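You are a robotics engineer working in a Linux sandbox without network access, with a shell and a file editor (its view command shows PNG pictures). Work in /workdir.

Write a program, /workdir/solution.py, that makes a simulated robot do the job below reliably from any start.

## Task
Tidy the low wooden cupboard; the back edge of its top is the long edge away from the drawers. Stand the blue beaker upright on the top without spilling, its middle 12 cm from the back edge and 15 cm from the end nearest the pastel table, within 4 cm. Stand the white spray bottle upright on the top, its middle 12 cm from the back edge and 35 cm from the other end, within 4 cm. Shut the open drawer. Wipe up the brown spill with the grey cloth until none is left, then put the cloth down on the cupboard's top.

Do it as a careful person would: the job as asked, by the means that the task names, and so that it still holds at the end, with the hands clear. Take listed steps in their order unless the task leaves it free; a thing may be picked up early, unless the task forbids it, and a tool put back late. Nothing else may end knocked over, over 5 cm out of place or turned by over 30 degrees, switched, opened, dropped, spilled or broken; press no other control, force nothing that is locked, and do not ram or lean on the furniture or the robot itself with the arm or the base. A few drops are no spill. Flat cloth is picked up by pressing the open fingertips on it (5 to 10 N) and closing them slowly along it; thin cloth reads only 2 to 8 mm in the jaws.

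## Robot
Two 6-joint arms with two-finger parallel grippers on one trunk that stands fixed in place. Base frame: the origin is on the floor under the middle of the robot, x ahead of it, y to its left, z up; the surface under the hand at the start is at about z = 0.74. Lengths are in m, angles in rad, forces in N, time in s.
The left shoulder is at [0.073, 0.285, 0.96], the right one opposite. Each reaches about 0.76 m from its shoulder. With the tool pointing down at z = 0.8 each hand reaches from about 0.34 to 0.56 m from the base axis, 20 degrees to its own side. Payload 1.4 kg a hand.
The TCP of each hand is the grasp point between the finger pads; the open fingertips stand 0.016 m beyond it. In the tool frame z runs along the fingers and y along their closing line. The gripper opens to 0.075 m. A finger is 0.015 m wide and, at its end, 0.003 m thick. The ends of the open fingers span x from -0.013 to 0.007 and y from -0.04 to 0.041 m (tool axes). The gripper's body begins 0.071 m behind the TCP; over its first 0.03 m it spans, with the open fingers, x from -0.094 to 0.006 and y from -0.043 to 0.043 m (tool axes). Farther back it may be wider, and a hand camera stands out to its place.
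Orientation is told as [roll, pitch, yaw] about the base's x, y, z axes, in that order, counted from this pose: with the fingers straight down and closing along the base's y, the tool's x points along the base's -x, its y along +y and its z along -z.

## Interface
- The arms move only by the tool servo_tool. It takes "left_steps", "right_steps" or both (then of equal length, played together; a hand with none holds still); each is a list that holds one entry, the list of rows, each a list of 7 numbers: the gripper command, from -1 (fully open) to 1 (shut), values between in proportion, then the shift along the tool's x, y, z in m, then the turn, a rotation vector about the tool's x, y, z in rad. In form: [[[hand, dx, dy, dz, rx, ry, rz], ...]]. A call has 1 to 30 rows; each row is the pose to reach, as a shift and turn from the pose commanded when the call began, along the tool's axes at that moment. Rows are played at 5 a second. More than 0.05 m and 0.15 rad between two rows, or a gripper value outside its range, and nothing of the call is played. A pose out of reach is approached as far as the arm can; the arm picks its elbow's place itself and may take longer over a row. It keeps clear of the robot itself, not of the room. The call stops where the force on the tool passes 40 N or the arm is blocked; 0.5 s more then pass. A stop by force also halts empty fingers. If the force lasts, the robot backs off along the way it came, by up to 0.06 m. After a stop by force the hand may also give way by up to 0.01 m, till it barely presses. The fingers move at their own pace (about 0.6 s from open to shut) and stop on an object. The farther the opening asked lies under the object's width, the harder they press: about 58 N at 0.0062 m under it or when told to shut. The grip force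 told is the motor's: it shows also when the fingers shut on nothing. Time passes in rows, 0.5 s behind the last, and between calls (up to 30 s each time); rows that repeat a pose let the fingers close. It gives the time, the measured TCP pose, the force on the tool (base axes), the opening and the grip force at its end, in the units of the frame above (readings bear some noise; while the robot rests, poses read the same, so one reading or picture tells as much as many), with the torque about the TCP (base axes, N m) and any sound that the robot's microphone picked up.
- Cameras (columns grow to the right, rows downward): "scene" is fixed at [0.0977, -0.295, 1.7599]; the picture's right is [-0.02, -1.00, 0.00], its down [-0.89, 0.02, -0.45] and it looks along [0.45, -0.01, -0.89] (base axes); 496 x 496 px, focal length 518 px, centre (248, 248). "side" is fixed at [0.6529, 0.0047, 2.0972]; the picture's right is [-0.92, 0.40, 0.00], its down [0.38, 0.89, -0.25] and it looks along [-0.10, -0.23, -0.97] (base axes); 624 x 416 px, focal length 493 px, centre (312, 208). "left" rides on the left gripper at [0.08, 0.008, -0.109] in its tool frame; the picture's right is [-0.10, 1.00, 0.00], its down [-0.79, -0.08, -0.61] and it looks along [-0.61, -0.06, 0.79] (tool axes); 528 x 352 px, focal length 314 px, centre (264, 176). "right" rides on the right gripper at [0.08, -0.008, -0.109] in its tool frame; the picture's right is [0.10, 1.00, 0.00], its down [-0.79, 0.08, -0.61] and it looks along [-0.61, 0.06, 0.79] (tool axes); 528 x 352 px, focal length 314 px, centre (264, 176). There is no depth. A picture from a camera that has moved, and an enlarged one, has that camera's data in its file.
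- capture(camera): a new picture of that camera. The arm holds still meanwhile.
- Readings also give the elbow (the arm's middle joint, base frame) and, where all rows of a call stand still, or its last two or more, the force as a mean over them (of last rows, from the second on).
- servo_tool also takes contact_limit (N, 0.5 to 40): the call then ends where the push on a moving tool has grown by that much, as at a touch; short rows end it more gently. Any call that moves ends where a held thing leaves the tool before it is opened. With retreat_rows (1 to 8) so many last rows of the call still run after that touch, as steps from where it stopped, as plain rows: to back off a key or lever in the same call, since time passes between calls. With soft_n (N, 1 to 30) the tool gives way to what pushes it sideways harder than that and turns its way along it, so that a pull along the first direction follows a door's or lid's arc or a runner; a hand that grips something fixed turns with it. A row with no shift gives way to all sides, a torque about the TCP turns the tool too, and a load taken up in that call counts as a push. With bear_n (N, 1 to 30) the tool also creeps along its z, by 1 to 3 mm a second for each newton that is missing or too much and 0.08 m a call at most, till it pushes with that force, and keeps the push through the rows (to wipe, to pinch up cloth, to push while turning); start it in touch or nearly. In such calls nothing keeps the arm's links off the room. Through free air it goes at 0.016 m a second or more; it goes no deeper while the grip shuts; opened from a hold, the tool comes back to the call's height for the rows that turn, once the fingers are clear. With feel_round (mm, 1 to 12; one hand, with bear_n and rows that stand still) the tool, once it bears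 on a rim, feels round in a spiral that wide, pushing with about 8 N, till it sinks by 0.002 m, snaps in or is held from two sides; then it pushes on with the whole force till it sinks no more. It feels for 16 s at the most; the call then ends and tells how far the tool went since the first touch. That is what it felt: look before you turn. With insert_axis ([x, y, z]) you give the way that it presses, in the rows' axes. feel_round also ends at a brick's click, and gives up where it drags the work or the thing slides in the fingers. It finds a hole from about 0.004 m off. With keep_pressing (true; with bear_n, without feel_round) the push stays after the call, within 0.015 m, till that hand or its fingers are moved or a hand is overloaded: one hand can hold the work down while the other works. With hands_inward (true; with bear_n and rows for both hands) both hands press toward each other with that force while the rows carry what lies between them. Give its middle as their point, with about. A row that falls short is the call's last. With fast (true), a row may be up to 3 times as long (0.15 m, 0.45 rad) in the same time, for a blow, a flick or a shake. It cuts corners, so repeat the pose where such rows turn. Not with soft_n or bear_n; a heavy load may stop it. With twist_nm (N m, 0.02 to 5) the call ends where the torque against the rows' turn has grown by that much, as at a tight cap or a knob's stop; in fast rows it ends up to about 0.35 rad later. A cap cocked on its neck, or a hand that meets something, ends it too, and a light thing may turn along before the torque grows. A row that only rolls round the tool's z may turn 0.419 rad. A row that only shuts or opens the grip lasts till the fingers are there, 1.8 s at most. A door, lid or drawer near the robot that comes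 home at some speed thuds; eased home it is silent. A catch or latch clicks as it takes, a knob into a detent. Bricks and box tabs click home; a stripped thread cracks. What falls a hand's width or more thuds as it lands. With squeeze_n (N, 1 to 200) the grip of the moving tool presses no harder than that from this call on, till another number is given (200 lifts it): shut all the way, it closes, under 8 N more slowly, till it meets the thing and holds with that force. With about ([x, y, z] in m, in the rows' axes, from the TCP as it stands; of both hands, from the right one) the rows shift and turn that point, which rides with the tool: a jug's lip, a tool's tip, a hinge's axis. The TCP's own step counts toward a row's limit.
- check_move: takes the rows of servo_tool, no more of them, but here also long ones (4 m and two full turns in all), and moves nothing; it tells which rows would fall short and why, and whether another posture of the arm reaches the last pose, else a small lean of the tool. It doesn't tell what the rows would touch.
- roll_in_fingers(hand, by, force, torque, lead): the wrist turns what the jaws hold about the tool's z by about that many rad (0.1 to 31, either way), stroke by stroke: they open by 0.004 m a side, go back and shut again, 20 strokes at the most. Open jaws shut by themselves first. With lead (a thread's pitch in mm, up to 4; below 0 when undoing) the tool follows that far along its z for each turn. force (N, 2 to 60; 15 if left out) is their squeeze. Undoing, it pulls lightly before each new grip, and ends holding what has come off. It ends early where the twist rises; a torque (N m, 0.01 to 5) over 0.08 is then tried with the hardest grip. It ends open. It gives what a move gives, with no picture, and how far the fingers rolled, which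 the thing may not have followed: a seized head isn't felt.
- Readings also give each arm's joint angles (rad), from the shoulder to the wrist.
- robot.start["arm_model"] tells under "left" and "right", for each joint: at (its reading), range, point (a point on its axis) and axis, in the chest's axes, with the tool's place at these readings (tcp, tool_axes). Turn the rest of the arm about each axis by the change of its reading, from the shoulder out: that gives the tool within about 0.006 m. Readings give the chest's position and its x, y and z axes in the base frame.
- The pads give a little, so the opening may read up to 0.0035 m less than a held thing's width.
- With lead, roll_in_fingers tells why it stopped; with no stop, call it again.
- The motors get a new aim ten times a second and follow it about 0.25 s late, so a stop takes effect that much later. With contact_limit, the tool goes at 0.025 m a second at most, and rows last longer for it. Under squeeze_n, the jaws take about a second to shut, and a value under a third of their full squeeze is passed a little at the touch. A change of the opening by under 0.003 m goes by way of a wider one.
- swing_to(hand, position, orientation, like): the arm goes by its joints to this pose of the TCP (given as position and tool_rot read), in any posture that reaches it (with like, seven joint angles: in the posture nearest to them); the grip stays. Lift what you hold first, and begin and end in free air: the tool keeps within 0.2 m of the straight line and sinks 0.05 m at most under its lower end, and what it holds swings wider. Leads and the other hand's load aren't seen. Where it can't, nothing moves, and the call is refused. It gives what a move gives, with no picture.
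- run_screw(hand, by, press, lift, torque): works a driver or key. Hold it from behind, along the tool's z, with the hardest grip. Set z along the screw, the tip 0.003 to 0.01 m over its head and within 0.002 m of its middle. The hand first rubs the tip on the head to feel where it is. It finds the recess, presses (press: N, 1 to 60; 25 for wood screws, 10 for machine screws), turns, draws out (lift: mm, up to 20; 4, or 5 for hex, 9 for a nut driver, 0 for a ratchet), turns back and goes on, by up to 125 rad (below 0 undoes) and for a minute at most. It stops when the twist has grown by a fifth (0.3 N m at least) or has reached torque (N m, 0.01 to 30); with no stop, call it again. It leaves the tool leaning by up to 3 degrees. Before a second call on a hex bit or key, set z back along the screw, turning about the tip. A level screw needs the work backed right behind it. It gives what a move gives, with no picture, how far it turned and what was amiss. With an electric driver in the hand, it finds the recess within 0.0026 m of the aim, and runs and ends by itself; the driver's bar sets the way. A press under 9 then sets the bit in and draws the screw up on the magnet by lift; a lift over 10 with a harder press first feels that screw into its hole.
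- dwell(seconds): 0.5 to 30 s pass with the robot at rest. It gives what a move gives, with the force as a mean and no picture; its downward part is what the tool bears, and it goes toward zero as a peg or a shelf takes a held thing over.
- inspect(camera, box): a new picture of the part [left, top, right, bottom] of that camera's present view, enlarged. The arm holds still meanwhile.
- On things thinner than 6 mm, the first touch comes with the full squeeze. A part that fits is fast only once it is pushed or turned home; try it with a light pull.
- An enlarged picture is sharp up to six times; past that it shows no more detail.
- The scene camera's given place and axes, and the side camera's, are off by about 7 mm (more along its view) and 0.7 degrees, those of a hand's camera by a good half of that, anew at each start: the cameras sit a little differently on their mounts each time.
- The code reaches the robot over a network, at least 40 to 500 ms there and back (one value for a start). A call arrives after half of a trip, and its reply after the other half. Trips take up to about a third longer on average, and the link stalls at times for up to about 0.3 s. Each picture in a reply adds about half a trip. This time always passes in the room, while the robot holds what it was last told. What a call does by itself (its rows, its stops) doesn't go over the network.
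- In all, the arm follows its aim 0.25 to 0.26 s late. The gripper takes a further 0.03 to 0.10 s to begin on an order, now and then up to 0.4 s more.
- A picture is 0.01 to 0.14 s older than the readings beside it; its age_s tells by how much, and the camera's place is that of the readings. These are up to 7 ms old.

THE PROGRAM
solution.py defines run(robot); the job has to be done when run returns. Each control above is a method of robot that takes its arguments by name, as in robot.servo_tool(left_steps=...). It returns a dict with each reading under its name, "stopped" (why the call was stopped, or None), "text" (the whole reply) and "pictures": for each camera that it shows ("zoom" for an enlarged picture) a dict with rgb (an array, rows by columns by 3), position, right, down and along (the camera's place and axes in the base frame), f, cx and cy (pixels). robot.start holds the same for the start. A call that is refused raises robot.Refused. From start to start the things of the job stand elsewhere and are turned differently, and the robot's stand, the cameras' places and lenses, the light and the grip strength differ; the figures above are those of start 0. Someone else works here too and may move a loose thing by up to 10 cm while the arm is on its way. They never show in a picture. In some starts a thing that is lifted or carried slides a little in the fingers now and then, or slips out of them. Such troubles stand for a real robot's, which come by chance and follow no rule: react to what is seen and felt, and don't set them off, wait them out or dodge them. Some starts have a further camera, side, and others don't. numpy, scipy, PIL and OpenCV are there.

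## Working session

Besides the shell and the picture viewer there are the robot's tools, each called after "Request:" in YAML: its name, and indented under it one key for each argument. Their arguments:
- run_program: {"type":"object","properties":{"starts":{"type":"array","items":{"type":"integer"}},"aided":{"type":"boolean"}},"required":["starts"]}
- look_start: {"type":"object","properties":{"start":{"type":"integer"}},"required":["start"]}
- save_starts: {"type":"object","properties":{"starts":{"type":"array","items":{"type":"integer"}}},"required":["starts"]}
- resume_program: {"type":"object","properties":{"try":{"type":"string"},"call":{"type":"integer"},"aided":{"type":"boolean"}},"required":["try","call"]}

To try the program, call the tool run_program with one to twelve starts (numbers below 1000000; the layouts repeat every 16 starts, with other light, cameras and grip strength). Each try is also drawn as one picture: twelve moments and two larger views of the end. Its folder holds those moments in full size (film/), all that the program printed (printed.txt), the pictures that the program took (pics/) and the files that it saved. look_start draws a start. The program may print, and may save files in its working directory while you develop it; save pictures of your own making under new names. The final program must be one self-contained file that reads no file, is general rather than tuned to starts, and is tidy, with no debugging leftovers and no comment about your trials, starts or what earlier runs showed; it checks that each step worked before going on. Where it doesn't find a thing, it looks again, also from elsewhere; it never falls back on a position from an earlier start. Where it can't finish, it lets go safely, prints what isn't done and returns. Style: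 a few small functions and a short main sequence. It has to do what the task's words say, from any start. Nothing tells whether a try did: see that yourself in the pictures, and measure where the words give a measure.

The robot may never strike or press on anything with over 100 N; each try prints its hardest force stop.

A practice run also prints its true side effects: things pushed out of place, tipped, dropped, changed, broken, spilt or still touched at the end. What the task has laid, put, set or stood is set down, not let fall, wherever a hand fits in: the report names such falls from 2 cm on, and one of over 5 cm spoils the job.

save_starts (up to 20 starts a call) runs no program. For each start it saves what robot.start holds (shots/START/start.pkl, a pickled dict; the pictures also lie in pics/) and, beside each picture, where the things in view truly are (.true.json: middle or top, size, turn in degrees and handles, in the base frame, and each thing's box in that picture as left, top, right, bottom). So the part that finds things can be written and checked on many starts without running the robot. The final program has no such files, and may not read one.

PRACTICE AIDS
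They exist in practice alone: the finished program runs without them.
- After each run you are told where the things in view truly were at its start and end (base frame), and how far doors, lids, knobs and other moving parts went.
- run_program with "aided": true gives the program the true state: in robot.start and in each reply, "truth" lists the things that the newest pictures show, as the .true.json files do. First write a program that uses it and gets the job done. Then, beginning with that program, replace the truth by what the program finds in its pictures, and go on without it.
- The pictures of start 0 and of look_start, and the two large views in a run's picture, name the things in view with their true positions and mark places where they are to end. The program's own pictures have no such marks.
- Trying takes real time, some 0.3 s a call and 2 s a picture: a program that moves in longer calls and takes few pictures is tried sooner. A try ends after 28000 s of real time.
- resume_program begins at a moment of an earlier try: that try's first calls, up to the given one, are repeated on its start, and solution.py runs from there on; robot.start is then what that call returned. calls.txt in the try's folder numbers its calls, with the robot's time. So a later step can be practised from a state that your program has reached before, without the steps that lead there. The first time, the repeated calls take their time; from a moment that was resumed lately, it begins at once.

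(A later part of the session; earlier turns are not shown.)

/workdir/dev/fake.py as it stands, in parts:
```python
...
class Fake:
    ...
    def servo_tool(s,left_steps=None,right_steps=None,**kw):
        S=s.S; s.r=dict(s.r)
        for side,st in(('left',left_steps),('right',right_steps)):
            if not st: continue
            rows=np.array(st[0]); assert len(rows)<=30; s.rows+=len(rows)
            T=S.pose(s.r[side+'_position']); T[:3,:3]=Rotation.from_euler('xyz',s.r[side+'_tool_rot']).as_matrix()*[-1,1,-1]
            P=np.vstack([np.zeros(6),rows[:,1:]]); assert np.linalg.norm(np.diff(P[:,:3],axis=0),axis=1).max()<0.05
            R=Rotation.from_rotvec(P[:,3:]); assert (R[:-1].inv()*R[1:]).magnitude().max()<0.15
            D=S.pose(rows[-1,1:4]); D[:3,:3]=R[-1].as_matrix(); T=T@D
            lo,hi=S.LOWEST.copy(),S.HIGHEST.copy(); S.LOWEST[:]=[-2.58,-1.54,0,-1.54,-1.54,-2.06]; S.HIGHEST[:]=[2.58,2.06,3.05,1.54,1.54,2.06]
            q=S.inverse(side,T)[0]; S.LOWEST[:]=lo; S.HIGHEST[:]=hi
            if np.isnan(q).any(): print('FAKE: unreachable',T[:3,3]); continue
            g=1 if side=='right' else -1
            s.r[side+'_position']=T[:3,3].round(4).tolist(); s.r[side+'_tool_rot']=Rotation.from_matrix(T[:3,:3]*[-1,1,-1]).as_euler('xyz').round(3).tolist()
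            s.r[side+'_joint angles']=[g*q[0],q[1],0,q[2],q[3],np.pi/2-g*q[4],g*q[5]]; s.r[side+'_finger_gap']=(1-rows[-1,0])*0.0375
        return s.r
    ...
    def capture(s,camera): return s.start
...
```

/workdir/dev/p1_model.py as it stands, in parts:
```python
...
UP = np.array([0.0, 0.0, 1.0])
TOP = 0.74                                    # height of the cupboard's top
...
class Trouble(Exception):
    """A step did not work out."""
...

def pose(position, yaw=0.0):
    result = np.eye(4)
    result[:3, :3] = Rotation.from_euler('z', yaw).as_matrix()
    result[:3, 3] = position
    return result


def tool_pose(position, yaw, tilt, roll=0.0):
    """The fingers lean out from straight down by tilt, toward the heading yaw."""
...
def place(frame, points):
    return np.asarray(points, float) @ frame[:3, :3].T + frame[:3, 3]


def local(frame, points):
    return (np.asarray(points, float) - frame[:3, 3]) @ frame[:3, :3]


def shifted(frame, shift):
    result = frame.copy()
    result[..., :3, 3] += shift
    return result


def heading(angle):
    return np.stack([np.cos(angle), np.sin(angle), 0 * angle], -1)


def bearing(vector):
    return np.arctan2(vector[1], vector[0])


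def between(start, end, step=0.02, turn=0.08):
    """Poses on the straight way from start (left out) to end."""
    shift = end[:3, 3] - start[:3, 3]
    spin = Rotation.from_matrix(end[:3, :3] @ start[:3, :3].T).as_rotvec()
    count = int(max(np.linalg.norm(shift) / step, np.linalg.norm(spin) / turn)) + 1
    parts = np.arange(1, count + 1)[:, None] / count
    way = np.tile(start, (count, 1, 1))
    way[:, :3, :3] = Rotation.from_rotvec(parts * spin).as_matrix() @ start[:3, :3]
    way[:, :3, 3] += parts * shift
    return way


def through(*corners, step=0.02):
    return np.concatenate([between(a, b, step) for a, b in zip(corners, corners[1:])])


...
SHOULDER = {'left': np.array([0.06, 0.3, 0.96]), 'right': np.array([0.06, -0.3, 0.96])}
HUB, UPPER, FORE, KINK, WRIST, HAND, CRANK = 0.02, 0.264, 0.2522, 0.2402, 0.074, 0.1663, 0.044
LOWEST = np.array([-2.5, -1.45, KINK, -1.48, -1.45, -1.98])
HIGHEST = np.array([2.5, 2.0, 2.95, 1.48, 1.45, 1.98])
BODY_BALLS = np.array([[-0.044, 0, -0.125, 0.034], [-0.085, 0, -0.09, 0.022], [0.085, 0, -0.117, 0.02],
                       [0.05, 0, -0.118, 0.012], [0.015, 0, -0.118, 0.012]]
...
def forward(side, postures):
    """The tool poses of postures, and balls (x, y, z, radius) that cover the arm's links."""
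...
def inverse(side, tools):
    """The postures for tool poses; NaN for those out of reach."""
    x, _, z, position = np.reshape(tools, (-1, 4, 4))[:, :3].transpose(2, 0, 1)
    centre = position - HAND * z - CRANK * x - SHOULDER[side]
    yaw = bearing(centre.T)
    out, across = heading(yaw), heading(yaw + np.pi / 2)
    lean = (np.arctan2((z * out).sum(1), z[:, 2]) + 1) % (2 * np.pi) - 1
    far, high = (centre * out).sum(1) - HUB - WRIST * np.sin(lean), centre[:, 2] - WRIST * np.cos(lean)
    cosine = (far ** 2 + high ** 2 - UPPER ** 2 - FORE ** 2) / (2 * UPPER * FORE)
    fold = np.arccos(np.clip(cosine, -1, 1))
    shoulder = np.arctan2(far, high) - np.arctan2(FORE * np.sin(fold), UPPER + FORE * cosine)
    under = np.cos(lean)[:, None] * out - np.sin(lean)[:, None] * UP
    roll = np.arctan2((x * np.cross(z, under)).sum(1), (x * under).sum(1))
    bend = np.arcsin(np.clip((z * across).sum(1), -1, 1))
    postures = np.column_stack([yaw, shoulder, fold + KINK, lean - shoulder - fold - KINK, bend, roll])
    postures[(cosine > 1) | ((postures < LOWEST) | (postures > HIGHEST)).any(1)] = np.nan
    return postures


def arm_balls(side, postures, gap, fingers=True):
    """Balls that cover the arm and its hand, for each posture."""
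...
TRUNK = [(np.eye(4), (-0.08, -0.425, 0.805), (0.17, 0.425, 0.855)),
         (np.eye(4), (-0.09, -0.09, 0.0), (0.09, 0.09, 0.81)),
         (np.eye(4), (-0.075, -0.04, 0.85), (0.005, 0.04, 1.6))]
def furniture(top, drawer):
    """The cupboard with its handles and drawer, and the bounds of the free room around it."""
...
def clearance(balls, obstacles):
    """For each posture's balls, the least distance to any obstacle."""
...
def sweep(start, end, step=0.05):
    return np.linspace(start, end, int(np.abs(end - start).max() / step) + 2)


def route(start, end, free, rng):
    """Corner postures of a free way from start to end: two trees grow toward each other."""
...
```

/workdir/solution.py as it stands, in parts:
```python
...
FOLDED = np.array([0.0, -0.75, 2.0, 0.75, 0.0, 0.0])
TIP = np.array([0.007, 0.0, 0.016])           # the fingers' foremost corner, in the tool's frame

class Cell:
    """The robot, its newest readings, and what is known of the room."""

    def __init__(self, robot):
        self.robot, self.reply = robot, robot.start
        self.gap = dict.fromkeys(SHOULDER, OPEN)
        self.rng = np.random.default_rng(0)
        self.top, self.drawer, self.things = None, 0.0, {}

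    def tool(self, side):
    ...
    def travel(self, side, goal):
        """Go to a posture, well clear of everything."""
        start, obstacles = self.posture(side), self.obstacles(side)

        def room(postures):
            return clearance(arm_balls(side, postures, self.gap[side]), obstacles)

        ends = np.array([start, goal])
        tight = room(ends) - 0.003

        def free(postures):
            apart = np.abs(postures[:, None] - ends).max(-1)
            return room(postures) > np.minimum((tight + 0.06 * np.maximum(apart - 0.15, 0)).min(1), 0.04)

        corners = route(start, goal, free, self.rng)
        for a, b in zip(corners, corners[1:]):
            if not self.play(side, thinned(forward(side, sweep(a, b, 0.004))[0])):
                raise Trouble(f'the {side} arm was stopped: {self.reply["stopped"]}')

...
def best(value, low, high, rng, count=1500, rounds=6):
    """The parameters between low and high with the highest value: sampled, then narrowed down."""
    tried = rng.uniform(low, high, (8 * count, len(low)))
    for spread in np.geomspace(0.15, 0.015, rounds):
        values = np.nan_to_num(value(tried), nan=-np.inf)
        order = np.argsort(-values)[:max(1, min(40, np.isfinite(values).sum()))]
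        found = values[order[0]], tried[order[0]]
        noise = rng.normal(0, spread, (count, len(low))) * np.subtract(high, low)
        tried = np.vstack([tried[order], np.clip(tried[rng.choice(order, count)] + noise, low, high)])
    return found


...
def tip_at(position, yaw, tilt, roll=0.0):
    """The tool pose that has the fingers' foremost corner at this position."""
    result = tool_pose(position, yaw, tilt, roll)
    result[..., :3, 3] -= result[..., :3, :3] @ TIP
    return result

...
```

```bash
cd /workdir/dev; cp p1_model.py old_p1.py; cp p2_arm.py old_p2.py
python - <<'EOF'
s=open('p1_model.py').read()
s=s.replace('''    """The postures for tool poses; NaN for those out of reach."""''','''    """The postures for tool poses; for those out of reach, the elbow is stretched."""''')
s=s.replace('''    postures = np.column_stack([yaw, shoulder, fold + KINK, lean - shoulder - fold - KINK, bend, roll])
    postures[(cosine > 1) | ((postures < LOWEST) | (postures > HIGHEST)).any(1)] = np.nan
    return postures
''','''    return np.column_stack([yaw, shoulder, fold + KINK, lean - shoulder - fold - KINK, bend, roll])


def slack(postures):
    """How far the nearest joint is from its limit."""
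    return np.minimum(postures - LOWEST, HIGHEST - postures).min(-1)


def give(side, postures, force):
    """How far the soft joints yield to a force on the tool."""
    tips = [forward(side, postures + 1e-4 * joint)[0][:, :3, 3] for joint in np.eye(7, 6)]
    return np.stack([(tip - tips[-1]) @ force for tip in tips[:-1]], -1) / 1e-4 / STIFFNESS
''')
s=s.replace("LOWEST = np.array([-2.5, -1.45, KINK,","LOWEST = np.array([-2.5, -1.45, KINK + 0.2,")
s=s.replace("BODY_BALLS =","STIFFNESS = np.array([80.0, 80.0, 40.0, 10.0, 10.0, 10.0])    # N m per rad\nBODY_BALLS =")
open('p1_model.py','w').write(s)
EOF
cat > p2_arm.py <<'EOF'


# ---------------------------------------------------------------- moving

OPEN = 0.075
FOLDED = np.array([0.0, -0.75, 2.0, 0.75, 0.0, 0.0])
TIP = np.array([0.007, 0.0, 0.016])           # the fingers' foremost corner, in the tool's frame


class Cell:
    """The robot, its newest readings, and what is known of the room."""

    def __init__(self, robot):
        self.robot, self.reply = robot, robot.start
        self.rng = np.random.default_rng(0)
        self.top, self.drawer, self.things = None, 0.0, {}
        self.arms = [Arm(self, side) for side in SHOULDER]


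class Arm:
    """One arm. Its joints are soft, so it is told to go beyond where it shall be."""

    def __init__(self, cell, side):
        self.cell, self.side, self.gap = cell, side, OPEN
        self.told, self.trim, self.force = self.posture, np.zeros(6), np.zeros(3)

    def reading(self, name):
        return self.cell.reply[f'{self.side}_{name}']

    @property
    def tool(self):
        result = pose(self.reading('position'))
        result[:3, :3] = Rotation.from_euler('xyz', self.reading('tool_rot')).as_matrix() * [-1, 1, -1]
        return result

    @property
    def posture(self):
        joints, sign = self.reading('joint angles'), 1 if self.side == 'right' else -1
        return np.array([sign * joints[0], joints[1], joints[3], joints[4], sign * (np.pi / 2 - joints[5]), sign * joints[6]])

    def obstacles(self, but=None):
        cell = self.cell
        other = next(arm for arm in cell.arms if arm is not self)
        frame = pose(SHOULDER[other.side], other.posture[0])
        centres = local(frame, arm_balls(other.side, other.posture, OPEN)[0, :, :3])
        found = TRUNK + [(frame, centres.min(0) - 0.05, centres.max(0) + 0.05)]
        found += [(where, *BOUNDS[name]) for name, where in cell.things.items() if name != but]
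        return found + furniture(cell.top, cell.drawer)

    def play(self, postures, step=0.03, **options):
        """Go through postures that begin with the present one; False if the robot stopped on the way."""
        told = postures + self.trim + give(self.side, postures, self.force)
        told += np.linspace(1, 0, len(told))[:, None] * (self.told - told[0])
        told = thinned(self.side, told, step)
        for first in range(0, len(told), 30):
            rows = told[first:first + 30]
            steps = np.linalg.inv(forward(self.side, self.told)[0]) @ forward(self.side, rows)[0]
            table = np.column_stack([np.full(len(steps), 1 - 2 * self.gap / OPEN), steps[:, :3, 3],
                                     Rotation.from_matrix(steps[:, :3, :3]).as_rotvec()])
            self.cell.reply = self.cell.robot.servo_tool(**{self.side + '_steps': [table.tolist()]}, **options)
            self.show(self.told, rows, postures[-1], options)  #DBG
            if self.cell.reply['stopped']:
                self.told = self.posture
                return False
            self.told = rows[-1]
        return True

    def move(self, *corners, step=0.02, **options):
        if not self.play(inverse(self.side, through(self.tool, *corners)), step, **options):
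            raise Trouble(f'the {self.side} arm was stopped: {self.cell.reply["stopped"]}')

    def settle(self, target, within=0.003):
        for _ in range(3):
            if np.linalg.norm(self.tool[:3, 3] - target[:3, 3]) > within:
                self.trim += 0.8 * (inverse(self.side, target)[0] - self.posture)
                self.move(target, step=0.01)

    def grip(self, gap, **options):
        self.gap = gap
        row = [1 - 2 * gap / OPEN, 0, 0, 0, 0, 0, 0]
        self.cell.reply = self.cell.robot.servo_tool(**{self.side + '_steps': [[row]]}, **options)
        self.show(self.told, [self.told], self.posture, 'grip')  #DBG
        return self.reading('finger_gap')

    def travel(self, goal):
        """Go to a posture, well clear of everything."""
        ends, obstacles = np.array([self.posture, goal]), self.obstacles()

        def room(postures):
            return clearance(arm_balls(self.side, postures, self.gap), obstacles)

        tight = room(ends) - 0.003

        def free(postures):
            apart = np.abs(postures[:, None] - ends).max(-1)
            return room(postures) > np.minimum((tight + 0.06 * np.maximum(apart - 0.15, 0)).min(1), 0.04)

        corners = route(*ends, free, self.cell.rng)
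        self.trim = np.zeros(6)
        if not self.play(np.concatenate([sweep(a, b, 0.005) for a, b in zip(corners, corners[1:])])):
            raise Trouble(f'the {self.side} arm was stopped: {self.cell.reply["stopped"]}')

    def show(self, before, rows, goal, tag):  #DBG
        r = self.cell.reply  #DBG
        err = (1000 * (self.tool[:3, 3] - forward(self.side, goal)[0][0, :3, 3])).round()  #DBG
        MOVES.append((self.side, before, np.array(rows), goal, self.posture, self.force.copy(), self.reading('force'), self.reading('moment'), r['stopped']))  #DBG
        print('   ', self.side[0], len(rows), 't', r['time'], self.reading('position'), 'err', err, 'F', self.reading('force'), 'gap', self.reading('finger_gap'), 'q', self.posture.round(2), 'lag', (1000 * (self.posture - rows[-1])).round(), tag or '', r['stopped'] or '', [l for l in r['text'].split('\n') if not l.startswith(('left', 'right', 'chest', 'time'))] or '')  #DBG
MOVES = []  #DBG


def thinned(side, postures, step):
    """Evenly spread postures of a dense way, no farther apart than a row may be."""
    way = forward(side, postures)[0]
    shifts = np.linalg.norm(np.diff(way[:, :3, 3], axis=0), axis=1)
    turns = Rotation.from_matrix(way[1:, :3, :3] @ way[:-1, :3, :3].transpose(0, 2, 1)).magnitude()
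    length = np.append(0, np.cumsum(np.maximum(shifts, 0.3 * turns) / step + 1e-9))
    marks = np.linspace(0, length[-1], int(length[-1]) + 2)[1:]
    return np.column_stack([np.interp(marks, length, joint) for joint in postures.T])


def best(value, low, high, rng, count=400, rounds=6):
    """The parameters between low and high with the highest value: sampled, then narrowed down."""
    tried = rng.uniform(low, high, (5 * count, len(low)))
    for spread in np.geomspace(0.15, 0.015, rounds):
        values = value(tried)
        order = np.argsort(-values)[:20]
        found = values[order[0]], tried[order[0]]
        noise = rng.normal(0, spread, (count, len(low))) * np.subtract(high, low)
        tried = np.vstack([tried[order], np.clip(tried[rng.choice(order, count)] + noise, low, high)])
    return found


def way_room(side, ways, gap, obstacles, fingers=True):
    """For each way (poses in a row), the least clearance along it; far below zero where it is out of reach."""
    postures = inverse(side, ways).reshape(len(ways), -1, 6)
    room = slack(postures).min(1)
    room[np.abs(np.diff(postures, axis=1)).max((1, 2), initial=0) > 1.2] = -9
    good = room > 0
    room -= 1
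    if good.any():
        balls = arm_balls(side, postures[good].reshape(-1, 6), gap, fingers)
        room[good] = clearance(balls, obstacles).reshape(good.sum(), -1).min(1)
    return room


def tip_at(position, yaw, tilt, roll=0.0):
    """The tool pose that has the fingers' foremost corner at this position."""
    result = tool_pose(position, yaw, tilt, roll)
    result[..., :3, 3] -= result[..., :3, :3] @ TIP
    return result
EOF
python - <<'EOF'
s=open('/workdir/dev/p1_model.py').read()
s=s.replace('''def between(start, end, step=0.02, turn=0.08):
    """Poses on the straight way from start (left out) to end."""''','''def between(start, end):
    """Closely spaced poses on the straight way from start to end."""''')
s=s.replace('''    count = int(max(np.linalg.norm(shift) / step, np.linalg.norm(spin) / turn)) + 1
    parts = np.arange(1, count + 1)[:, None] / count
''','''    count = int(max(np.linalg.norm(shift) / 0.004, np.linalg.norm(spin) / 0.015)) + 2
    parts = np.linspace(0, 1, count)[:, None]
''')
s=s.replace('''def through(*corners, step=0.02):
    return np.concatenate([between(a, b, step) for''','''def through(*corners):
    return np.concatenate([between(a, b) for''')
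open('/workdir/dev/p1_model.py','w').write(s)
EOF
cat > aid.py <<'EOF'

import pickle
np.set_printoptions(precision=4,suppress=True,linewidth=250)
BOUNDS={'beaker':((-.045,-.045,0),(.045,.045,.13)),'bottle':((-.052,-.03,0),(.06,.03,.27)),'sponge':((-.05,-.05,0),(.05,.05,.035))}
LOG=[]; TRUE={}
def true_things(cell):
    r=cell.robot.capture(camera='scene')
    for t in (cell.robot.start.get('truth',[]) if not TRUE else [])+r['truth']: TRUE[t['name']]=t
    LOG.append(('scene','scene',r['pictures']['scene'],None,r['truth']))
    T=TRUE
    c=T['low cupboard top']; yaw=np.radians(c['yaw']); o=np.array(c['top'])
    if heading(yaw+np.pi/2)@o<0: yaw+=np.pi
    cell.top=pose(o-0.008*heading(yaw+np.pi/2),yaw)
    if 'top low cupboard drawer' in T: cell.drawer=T['top low cupboard drawer']['now']
    fl=lambda p:np.array([p[0],p[1],TOP])
    if 'water beaker' in T: cell.things['beaker']=pose(fl(T['water beaker']['centre']))
    if 'cleaning spray' in T:
        y=np.radians(T['cleaning spray']['yaw'])+np.pi
        cell.things['bottle']=pose(fl(T['cleaning spray']['centre'])-0.003*heading(y),y)
    if 'sponge' in T: cell.things['sponge']=pose(fl(T['sponge']['centre']),yaw)
    return T
def dump(): pickle.dump((LOG,MOVES),open('log.pkl','wb'))
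def snap(arm,tag,names=('water beaker','cleaning spray'),cam=None):
    cam=cam or arm.side
    r=arm.cell.robot.capture(camera=cam); LOG.append((tag,cam,r['pictures'][cam],arm.tool,r['truth'])); dump()
    print(tag,[(t['name'],t['centre'],t.get('tilt'),t.get('now')) for t in r['truth'] if t['name'] in names])
def park(arm): arm.travel(FOLDED+[0.9 if arm.side=='left' else -0.9,0,0,0,0,0])
EOF
cat > exp7.py <<'EOF'
def beaker_grasp(at,yaw,p):
    tilt,wall=p[...,0],np.sign(p[...,1])
    tip=at+(0.043*wall)[...,None]*heading(yaw+np.pi/2)+(0.031*tilt-0.018)[...,None]*heading(yaw)+(0.13-0.024)*UP
    return tip_at(tip,yaw,tilt)
def bottle_grasp(at,yaw,p):
    return tip_at(at+p[...,1:2]*heading(yaw)+p[...,4:5]*UP,yaw,p[...,0])
def plan(cell,name,goal):
    at=cell.things[name][:3,3]; found=[]
    for arm in cell.arms:
        side=arm.side
        ob=arm.obstacles(name); b0,b1=bearing(at-SHOULDER[side]),bearing(goal-SHOULDER[side])
        def ways(p):
            g=beaker_grasp if name=='beaker' else bottle_grasp
            W=[g(at+t*(goal-at),(1-t)*(b0+p[...,2])+t*(b1+p[...,3]),p) for t in (0,0.5,1)]
            aw=lambda T:shifted(T,0.06*UP if name=='beaker' else -0.08*T[...,:3,2])
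            return np.stack([aw(W[0]),*W,aw(W[2])],-3)
        def value(p):
            W=ways(p)
            room=np.minimum(way_room(side,W,OPEN,ob),0.04)-0.05*np.maximum(0.9-inverse(side,W)[:,2].reshape(len(p),-1).min(1),0)**2
            if name=='beaker': return room-0.03*(p[:,0]-0.45)**2-0.01*(p[:,2]**2+p[:,3]**2)
            return room-0.1*(p[:,0]-1.65)**2-0.02*(p[:,2]**2+p[:,3]**2)+2*p[:,1]
        lo,hi=([0.1,-1,-1,-1],[1.35,1,1,1]) if name=='beaker' else ([1.5,0.004,-.8,-.8,0.168],[1.85,0.014,.8,.8,0.168])
        v,p=best(value,lo,hi,cell.rng); found.append((v,arm,p,ways(p)))
    v,arm,p,W=max(found,key=lambda f:f[0]); print('plan',name,v,arm.side,p)
    return arm,W
def run(robot):
    cell=Cell(robot); true_things(cell)
    for arm in cell.arms: park(arm)
    for name,g in (('beaker',(0.3,0.115,0)),('bottle',(-0.1,0.115,0))):
        true_things(cell); goal=place(cell.top,g)
        arm,W=plan(cell,name,goal)
        far=shifted(W[0],-0.05*W[0][:3,2])
        if slack(inverse(arm.side,far))<0: far=W[0]
        arm.travel(inverse(arm.side,far)[0]); snap(arm,name+' far')
        arm.move(W[0]); arm.settle(W[0]); snap(arm,name+' near')
        mid=W[0].copy(); mid[:3,3]=(W[0][:3,3]+W[1][:3,3])/2
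        arm.move(mid,step=0.01); arm.settle(mid); snap(arm,name+' mid')
        arm.move(W[1],step=0.01); arm.settle(W[1]); snap(arm,name+' at')
        arm.grip(0,squeeze_n=200); snap(arm,name+' shut')
        up=shifted(W[1],0.035*UP)
        for w in np.arange(2,12,1.):
            arm.force=w*UP; arm.move(up,step=0.008); print('w',w)
            if arm.tool[2,3]>up[2,3]-0.008: break
        snap(arm,name+' up')
        arm.move(shifted(W[2],0.035*UP),step=0.01); snap(arm,name+' half')
        arm.move(shifted(W[3],0.035*UP),step=0.01); arm.settle(shifted(W[3],0.035*UP),0.006); snap(arm,name+' over')
        arm.move(W[3],step=0.005); snap(arm,name+' down')
        arm.force=0*UP; arm.trim*=0; arm.move(W[3],step=0.008); snap(arm,name+' rest')
        arm.grip(OPEN); snap(arm,name+' open')
        arm.move(W[4],step=0.01); snap(arm,name+' away')
        true_things(cell); print('RESULT',name,(cell.things[name][:3,3]-goal).round(3))
        park(arm)
    dump()
EOF
cat p1_model.py p2_arm.py aid.py exp7.py > ../solution.py
python - <<'EOF'
s=open('/workdir/dev/fake.py').read()
s=s.replace('''            lo,hi=S.LOWEST.copy(),S.HIGHEST.copy(); S.LOWEST[:]=[-2.58,-1.54,0,-1.54,-1.54,-2.06]; S.HIGHEST[:]=[2.58,2.06,3.05,1.54,1.54,2.06]
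            q=S.inverse(side,T)[0]; S.LOWEST[:]=lo; S.HIGHEST[:]=hi
            if np.isnan(q).any(): print''','''            q=S.inverse(side,T)[0]
            if (q<[-2.58,-1.54,0.2403,-1.54,-1.54,-2.06]).any() or (q>[2.58,2.06,3.05,1.54,1.54,2.06]).any(): print''')
open('/workdir/dev/fake.py','w').write(s)
EOF
python fake.py 0 1 10 4
```

```text
0 5.2 s rows 217 plan beaker 0.039998950605491176 right [ 0.4554  0.1183 -0.0035  0.0021]
  plan bottle 0.06794984478886514 right [1.6284 0.014  0.0041 0.0127 0.168 ]
1 3.7 s rows 246 plan beaker 0.016502440250577767 left [ 1.2716  0.0895 -0.0165  0.1973]
  plan bottle 0.06724221053701297 left [ 1.563   0.014   0.0082 -0.0041  0.168 ]
10 4.9 s rows 228 plan beaker 0.03614871630779109 right [ 0.7861 -0.2581 -0.1563 -0.0033]
  plan bottle 0.06798966763954932 right [ 1.6407  0.014  -0.0085 -0.0026  0.168 ]
4 5.3 s rows 196 plan beaker 0.039998950605491176 right [ 0.4554  0.1183 -0.0035  0.0021]
  plan bottle 0.06636339046569413 right [ 1.5223  0.014  -0.0007 -0.0156  0.168 ]
```

Request:
run_program:
  starts: [0,1,10]
  aided: true

```text
start 0: the program crashed; ended at 64 s after 50 calls; force stops 0; side effects: cleaner is still touched; picture: runs/010_start0/film.png
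truly, at the start (base frame, m): water beaker middle [0.464, -0.585, 0.805], turned 99.0 degrees; low cupboard top top [0.506, -0.364, 0.74], turned -135.0 degrees; cleaning spray middle [0.787, -0.207, 0.875], turned 121.0 degrees; top low cupboard drawer middle [0.371, -0.23, 0.355], slid to 0.1 (shut 0.0, open 0.365); dusting rag middle [0.637, -0.102, 0.743]; sponge middle [0.385, -0.421, 0.756]; left low cupboard door middle [0.496, -0.039, 0.61], turned to 0.0 degrees (shut 0.0, open 108.0); right low cupboard door middle [0.181, -0.355, 0.61], turned to 0.0 degrees (shut 0.0, open 108.0)
truly, at the end (base frame, m): water beaker middle [0.378, -0.632, 0.805], turned 75.0 degrees; low cupboard top top [0.506, -0.364, 0.74], turned -135.0 degrees; cleaning spray middle [0.785, -0.207, 0.875], turned 121.0 degrees; top low cupboard drawer middle [0.371, -0.23, 0.355], slid to 0.1 (shut 0.0, open 0.365); dusting rag middle [0.637, -0.102, 0.743]; cleaning spray trigger middle [0.803, -0.239, 0.965], turned to -0.0 degrees (shut 0.0, open 20.0); left low cupboard door middle [0.496, -0.039, 0.61], turned to 0.0 degrees (shut 0.0, open 108.0)
truly, parts that move: top low cupboard drawer slides from 0 (shut) to 365 (open) mm: 100 at the start, 100 to 100 on the way, 100 at the end; left low cupboard door turns from 0 (shut) to 108 (open) degrees: 0 at the start, 0 to 0 on the way, 0 at the end; right low cupboard door turns from 0 (shut) to 108 (open) degrees: 0 at the start, 0 to 0 on the way, 0 at the end; cleaning spray trigger turns from 0 (shut) to 20 (open) degrees: -0 at the start, -0 to -0 on the way, -0 at the end
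013, -0.2153, 0.9175] err [-3.  0.  8.] F [-6.2, -0.9, 2.4] gap 0.0751 q [ 0.13  0.9   1.7  -1.1  -0.    0.  ] lag [  2. -21.  19. -11.  -9.   5.]   
    r 1 t 53.5 [0.7034, -0.2152, 0.9092] err [-1.  0. -0.] F [-4.5, -1.0, 1.2] gap 0.0751 q [ 0.13  0.92  1.69 -1.1   0.    0.  ] lag [  4. -17.  18. -12. -11.   6.]   
bottle near [('water beaker', [0.378, -0.632, 0.805], 0, None), ('cleaning spray', [0.787, -0.207, 0.875], 0, None)]
    r 4 t 55.2 [0.7437, -0.2106, 0.9132] err [ 0. -0.  1.] F [-7.1, -0.8, 2.4] gap 0.0751 q [ 0.13  1.03  1.43 -0.96  0.    0.  ] lag [  1. -19.  17. -12.  -9.   6.]   
bottle mid [('water beaker', [0.378, -0.632, 0.805], 0, None), ('cleaning spray', [0.787, -0.207, 0.875], 0, None)]
    r 4 t 57.1 [0.7847, -0.2051, 0.9153] err [ 2. -0.  1.] F [-9.7, -1.5, 2.6] gap 0.0751 q [ 0.13  1.18  1.11 -0.78  0.    0.  ] lag [  1. -11.   4.  -9.  -7.   6.]   
bottle at [('water beaker', [0.378, -0.632, 0.805], 0, None), ('cleaning spray', [0.787, -0.207, 0.875], 0, None)]
    r 1 t 59.0 [0.7852, -0.2034, 0.9158] err [-0.  1. -0.] F [-6.9, -1.3, 2.9] gap 0.0575 q [ 0.13  1.18  1.1  -0.77  0.01  0.  ] lag [  1. -10.  -4.   0.  -1.   3.] grip  
bottle shut [('water beaker', [0.378, -0.632, 0.805], 0, None), ('cleaning spray', [0.787, -0.207, 0.875], 0, None)]
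    r 9 t 61.6 [0.7852, -0.2057, 0.9206] err [  2.  -1. -28.] F [7.5, 0.6, -7.7] gap 0.0574 q [ 0.13  1.15  1.09 -0.7   0.01 -0.01] lag [-1. 53. 14. 51. -1. -6.]   
w 2.0
    r 3 t 63.5 [0.7851, -0.2052, 0.9167] err [  2.  -0. -32.] F [2.4, 0.7, -0.9] gap 0.057 q [ 0.13  1.16  1.09 -0.69  0.01 -0.01] lag [-1. 67. 22. 85. -0. -6.]  stopped in row 3 (right hand): the arm was blocked; the commanded pose is now the measured one ['stops so far: 1', 'stopped in row 3 (right hand): the arm was blocked; the commanded pose is now the measured one']
Traceback (most recent call last):
  File "solution.py", line 428, in run
    arm.force=w*UP; arm.move(up,step=0.008); print('w',w)
                    ~~~~~~~~^^^^^^^^^^^^^^^
  File "solution.py", line 279, in move
    raise Trouble(f'the {self.side} arm was stopped: {self.cell.reply["stopped"]}')
<run_path>.Trouble: the right arm was stopped: stopped in row 3 (right hand): the arm was blocked; the commanded pose is now the measured one

start 1: the program crashed; ended at 79 s after 56 calls; force stops 0; side effects: cleaner is still touched; picture: runs/010_start1/film.png
truly, at the start (base frame, m): water beaker middle [0.697, 0.473, 0.805], turned 16.0 degrees; low cupboard top top [0.506, 0.435, 0.74], turned -45.0 degrees; cleaning spray middle [0.355, 0.828, 0.875], turned -115.0 degrees; top low cupboard drawer middle [0.371, 0.301, 0.355], slid to 0.1 (shut 0.0, open 0.365); dusting rag middle [0.243, 0.566, 0.743]; sponge middle [0.595, 0.241, 0.756]; left low cupboard door middle [0.181, 0.425, 0.61], turned to 0.0 degrees (shut 0.0, open 108.0); right low cupboard door middle [0.496, 0.11, 0.61], turned to 0.0 degrees (shut 0.0, open 108.0)
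truly, at the end (base frame, m): water beaker middle [0.795, 0.307, 0.805], turned 17.0 degrees; low cupboard top top [0.506, 0.435, 0.74], turned -45.0 degrees; cleaning spray middle [0.36, 0.822, 0.876], turned -114.0 degrees; top low cupboard drawer middle [0.371, 0.301, 0.355], slid to 0.1 (shut 0.0, open 0.365); dusting rag middle [0.243, 0.566, 0.743]; cleaning spray trigger middle [0.379, 0.852, 0.966], turned to -0.0 degrees (shut 0.0, open 20.0)
truly, parts that move: top low cupboard drawer slides from 0 (shut) to 365 (open) mm: 100 at the start, 100 to 100 on the way, 100 at the end; left low cupboard door turns from 0 (shut) to 108 (open) degrees: 0 at the start, 0 to 0 on the way, 0 at the end; right low cupboard door turns from 0 (shut) to 108 (open) degrees: 0 at the start, 0 to 0 on the way, 0 at the end; cleaning spray trigger turns from 0 (shut) to 20 (open) degrees: -0 at the start, -0 to -0 on the way, -0 at the end
[0.3141, 0.7528, 0.9141] err [-0. -1. -2.] F [-1.0, -2.7, -1.8] gap 0.0752 q [ 1.06  0.56  2.33 -1.31  0.01 -0.  ] lag [-0. -6.  6. -8. -3. -1.]   
bottle near [('water beaker', [0.795, 0.307, 0.805], 0, None), ('cleaning spray', [0.355, 0.828, 0.875], 0, None)]
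    l 4 t 69.9 [0.3334, 0.7875, 0.9174] err [-0. -1.  2.] F [-2.4, -3.9, 1.6] gap 0.0752 q [ 1.06  0.64  2.15 -1.21  0.01 -0.  ] lag [ -2. -14.  10.  -6.  -2.  -1.]   
bottle mid [('water beaker', [0.795, 0.307, 0.805], 0, None), ('cleaning spray', [0.355, 0.828, 0.875], 0, None)]
    l 4 t 71.6 [0.3527, 0.8224, 0.9164] err [-0. -1.  1.] F [-1.9, -3.8, 2.4] gap 0.0752 q [ 1.06  0.74  1.95 -1.11  0.01 -0.  ] lag [ -1. -13.  12. -10.  -1.  -1.]   
bottle at [('water beaker', [0.795, 0.307, 0.805], 0, None), ('cleaning spray', [0.355, 0.828, 0.875], 0, None)]
    l 1 t 73.4 [0.3509, 0.8243, 0.9176] err [-0.  1.  1.] F [-1.6, -1.7, 1.5] gap 0.0394 q [ 1.06  0.74  1.95 -1.1   0.02  0.  ] lag [ -1. -13.   9.  -8.   6.   2.] grip  
bottle shut [('water beaker', [0.795, 0.307, 0.805], 0, None), ('cleaning spray', [0.363, 0.824, 0.876], 4, None)]
    l 9 t 76.1 [0.3507, 0.8222, 0.9208] err [ -2.  -1. -29.] F [-0.6, -1.6, -4.4] gap 0.0396 q [ 1.06  0.68  1.93 -0.96  0.02  0.  ] lag [-3. 46. 24. 74. 11.  1.]   
w 2.0
    l 2 t 77.2 [0.3505, 0.8223, 0.9221] err [ -2.  -1. -28.] F [0.2, -0.3, -8.7] gap 0.0396 q [ 1.06  0.68  1.93 -0.96  0.02 -0.  ] lag [ -3.  51.  32. 103.   9.  -1.]   
w 3.0
    l 2 t 78.7 [0.3492, 0.8227, 0.9184] err [ -4.  -1. -32.] F [-0.2, -0.2, -0.2] gap 0.0396 q [ 1.06  0.68  1.93 -0.96  0.03  0.  ] lag [ -1.  61.  43. 130.  13.   2.]  stopped in row 2 (left hand): the arm was blocked; the commanded pose is now the measured one ['stops so far: 1', 'stopped in row 2 (left hand): the arm was blocked; the commanded pose is now the measured one']
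Traceback (most recent call last):
  File "solution.py", line 428, in run
    arm.force=w*UP; arm.move(up,step=0.008); print('w',w)
                    ~~~~~~~~^^^^^^^^^^^^^^^
  File "solution.py", line 279, in move
    raise Trouble(f'the {self.side} arm was stopped: {self.cell.reply["stopped"]}')
<run_path>.Trouble: the left arm was stopped: stopped in row 2 (left hand): the arm was blocked; the commanded pose is now the measured one

start 10: the program crashed; ended at 75 s after 52 calls; force stops 0; side effects: cleaner is still touched; cleaner trigger is still touched; picture: runs/010_start10/film.png
truly, at the start (base frame, m): water beaker middle [0.631, -0.565, 0.805], turned -62.0 degrees; low cupboard top top [0.506, -0.435, 0.74], turned -135.0 degrees; cleaning spray middle [0.772, -0.385, 0.875], turned 63.0 degrees; top low cupboard drawer middle [0.371, -0.301, 0.355], slid to 0.1 (shut 0.0, open 0.365); dusting rag middle [0.637, -0.173, 0.743]; sponge middle [0.366, -0.511, 0.756]; right low cupboard door middle [0.181, -0.425, 0.61], turned to 0.0 degrees (shut 0.0, open 108.0)
truly, at the end (base frame, m): water beaker middle [0.371, -0.7, 0.805], turned -70.0 degrees; low cupboard top top [0.506, -0.435, 0.74], turned -135.0 degrees; cleaning spray middle [0.77, -0.382, 0.876], turned 64.0 degrees; top low cupboard drawer middle [0.371, -0.301, 0.355], slid to 0.1 (shut 0.0, open 0.365); dusting rag middle [0.637, -0.173, 0.743]; cleaning spray trigger middle [0.758, -0.415, 0.967], turned to -0.0 degrees (shut 0.0, open 20.0)
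truly, parts that move: top low cupboard drawer slides from 0 (shut) to 365 (open) mm: 100 at the start, 100 to 100 on the way, 100 at the end; right low cupboard door turns from 0 (shut) to 108 (open) degrees: 0 at the start, 0 to 0 on the way, 0 at the end; cleaning spray trigger turns from 0 (shut) to 20 (open) degrees: -0 at the start, -0 to -0 on the way, -0 at the end; left low cupboard door turns from 0 (shut) to 108 (open) degrees: 0 at the start, 0 to 0 on the way, 0 at the end
]
    r 3 t 63.2 [0.69, -0.3748, 0.915] err [-2. -2.  7.] F [-7.9, 0.5, 4.4] gap 0.0748 q [-0.12  0.88  1.77 -1.17 -0.01  0.  ] lag [ -3. -16.  11.  -7.  -2.   3.]   
    r 1 t 64.1 [0.6911, -0.3744, 0.9068] err [-1. -2. -1.] F [-5.1, 0.3, 3.8] gap 0.0748 q [-0.12  0.9   1.76 -1.16 -0.01  0.  ] lag [-4. -9.  9. -8. -3.  3.]   
bottle near [('water beaker', [0.371, -0.7, 0.805], 0, None), ('cleaning spray', [0.772, -0.385, 0.875], 0, None)]
    r 4 t 66.0 [0.7293, -0.377, 0.9113] err [-2.  0.  0.] F [-5.8, -0.4, 1.6] gap 0.0748 q [-0.11  1.    1.54 -1.03 -0.01  0.  ] lag [ -2. -17.  23. -17.  -4.   3.]   
bottle mid [('water beaker', [0.371, -0.7, 0.805], 0, None), ('cleaning spray', [0.772, -0.385, 0.875], 0, None)]
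    r 4 t 67.8 [0.7699, -0.3812, 0.9138] err [-1.  1. -0.] F [-14.0, 1.1, 3.4] gap 0.0748 q [-0.11  1.12  1.25 -0.87 -0.01  0.  ] lag [ -1. -17.  16. -12.  -4.   3.]   
bottle at [('water beaker', [0.371, -0.7, 0.805], 0, None), ('cleaning spray', [0.772, -0.385, 0.875], 0, None)]
    r 1 t 69.8 [0.7704, -0.3833, 0.9143] err [ 0. -0.  0.] F [-5.5, 1.4, 1.8] gap 0.062 q [-0.12  1.12  1.24 -0.87 -0.01  0.  ] lag [ -3. -15.  13. -10.  -4.   5.] grip  
bottle shut [('water beaker', [0.371, -0.7, 0.805], 0, None), ('cleaning spray', [0.772, -0.382, 0.875], 0, None)]
    r 9 t 72.7 [0.7703, -0.3832, 0.9194] err [ -1.  -1. -29.] F [4.2, -1.6, -7.5] gap 0.062 q [-0.12  1.09  1.24 -0.79 -0.01  0.  ] lag [-3. 50. 29. 40. -6.  5.]   
w 2.0
    r 3 t 74.5 [0.7698, -0.3843, 0.9154] err [ -1.  -2. -33.] F [0.9, -0.9, -0.3] gap 0.062 q [-0.12  1.1   1.23 -0.78 -0.01  0.  ] lag [-5. 63. 38. 74. -8.  6.]  stopped in row 3 (right hand): the arm was blocked; the commanded pose is now the measured one ['stops so far: 1', 'stopped in row 3 (right hand): the arm was blocked; the commanded pose is now the measured one']
Traceback (most recent call last):
  File "solution.py", line 428, in run
    arm.force=w*UP; arm.move(up,step=0.008); print('w',w)
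                    ~~~~~~~~^^^^^^^^^^^^^^^
  File "solution.py", line 279, in move
    raise Trouble(f'the {self.side} arm was stopped: {self.cell.reply["stopped"]}')
<run_path>.Trouble: the right arm was stopped: stopped in row 3 (right hand): the arm was blocked; the commanded pose is now the measured one
```

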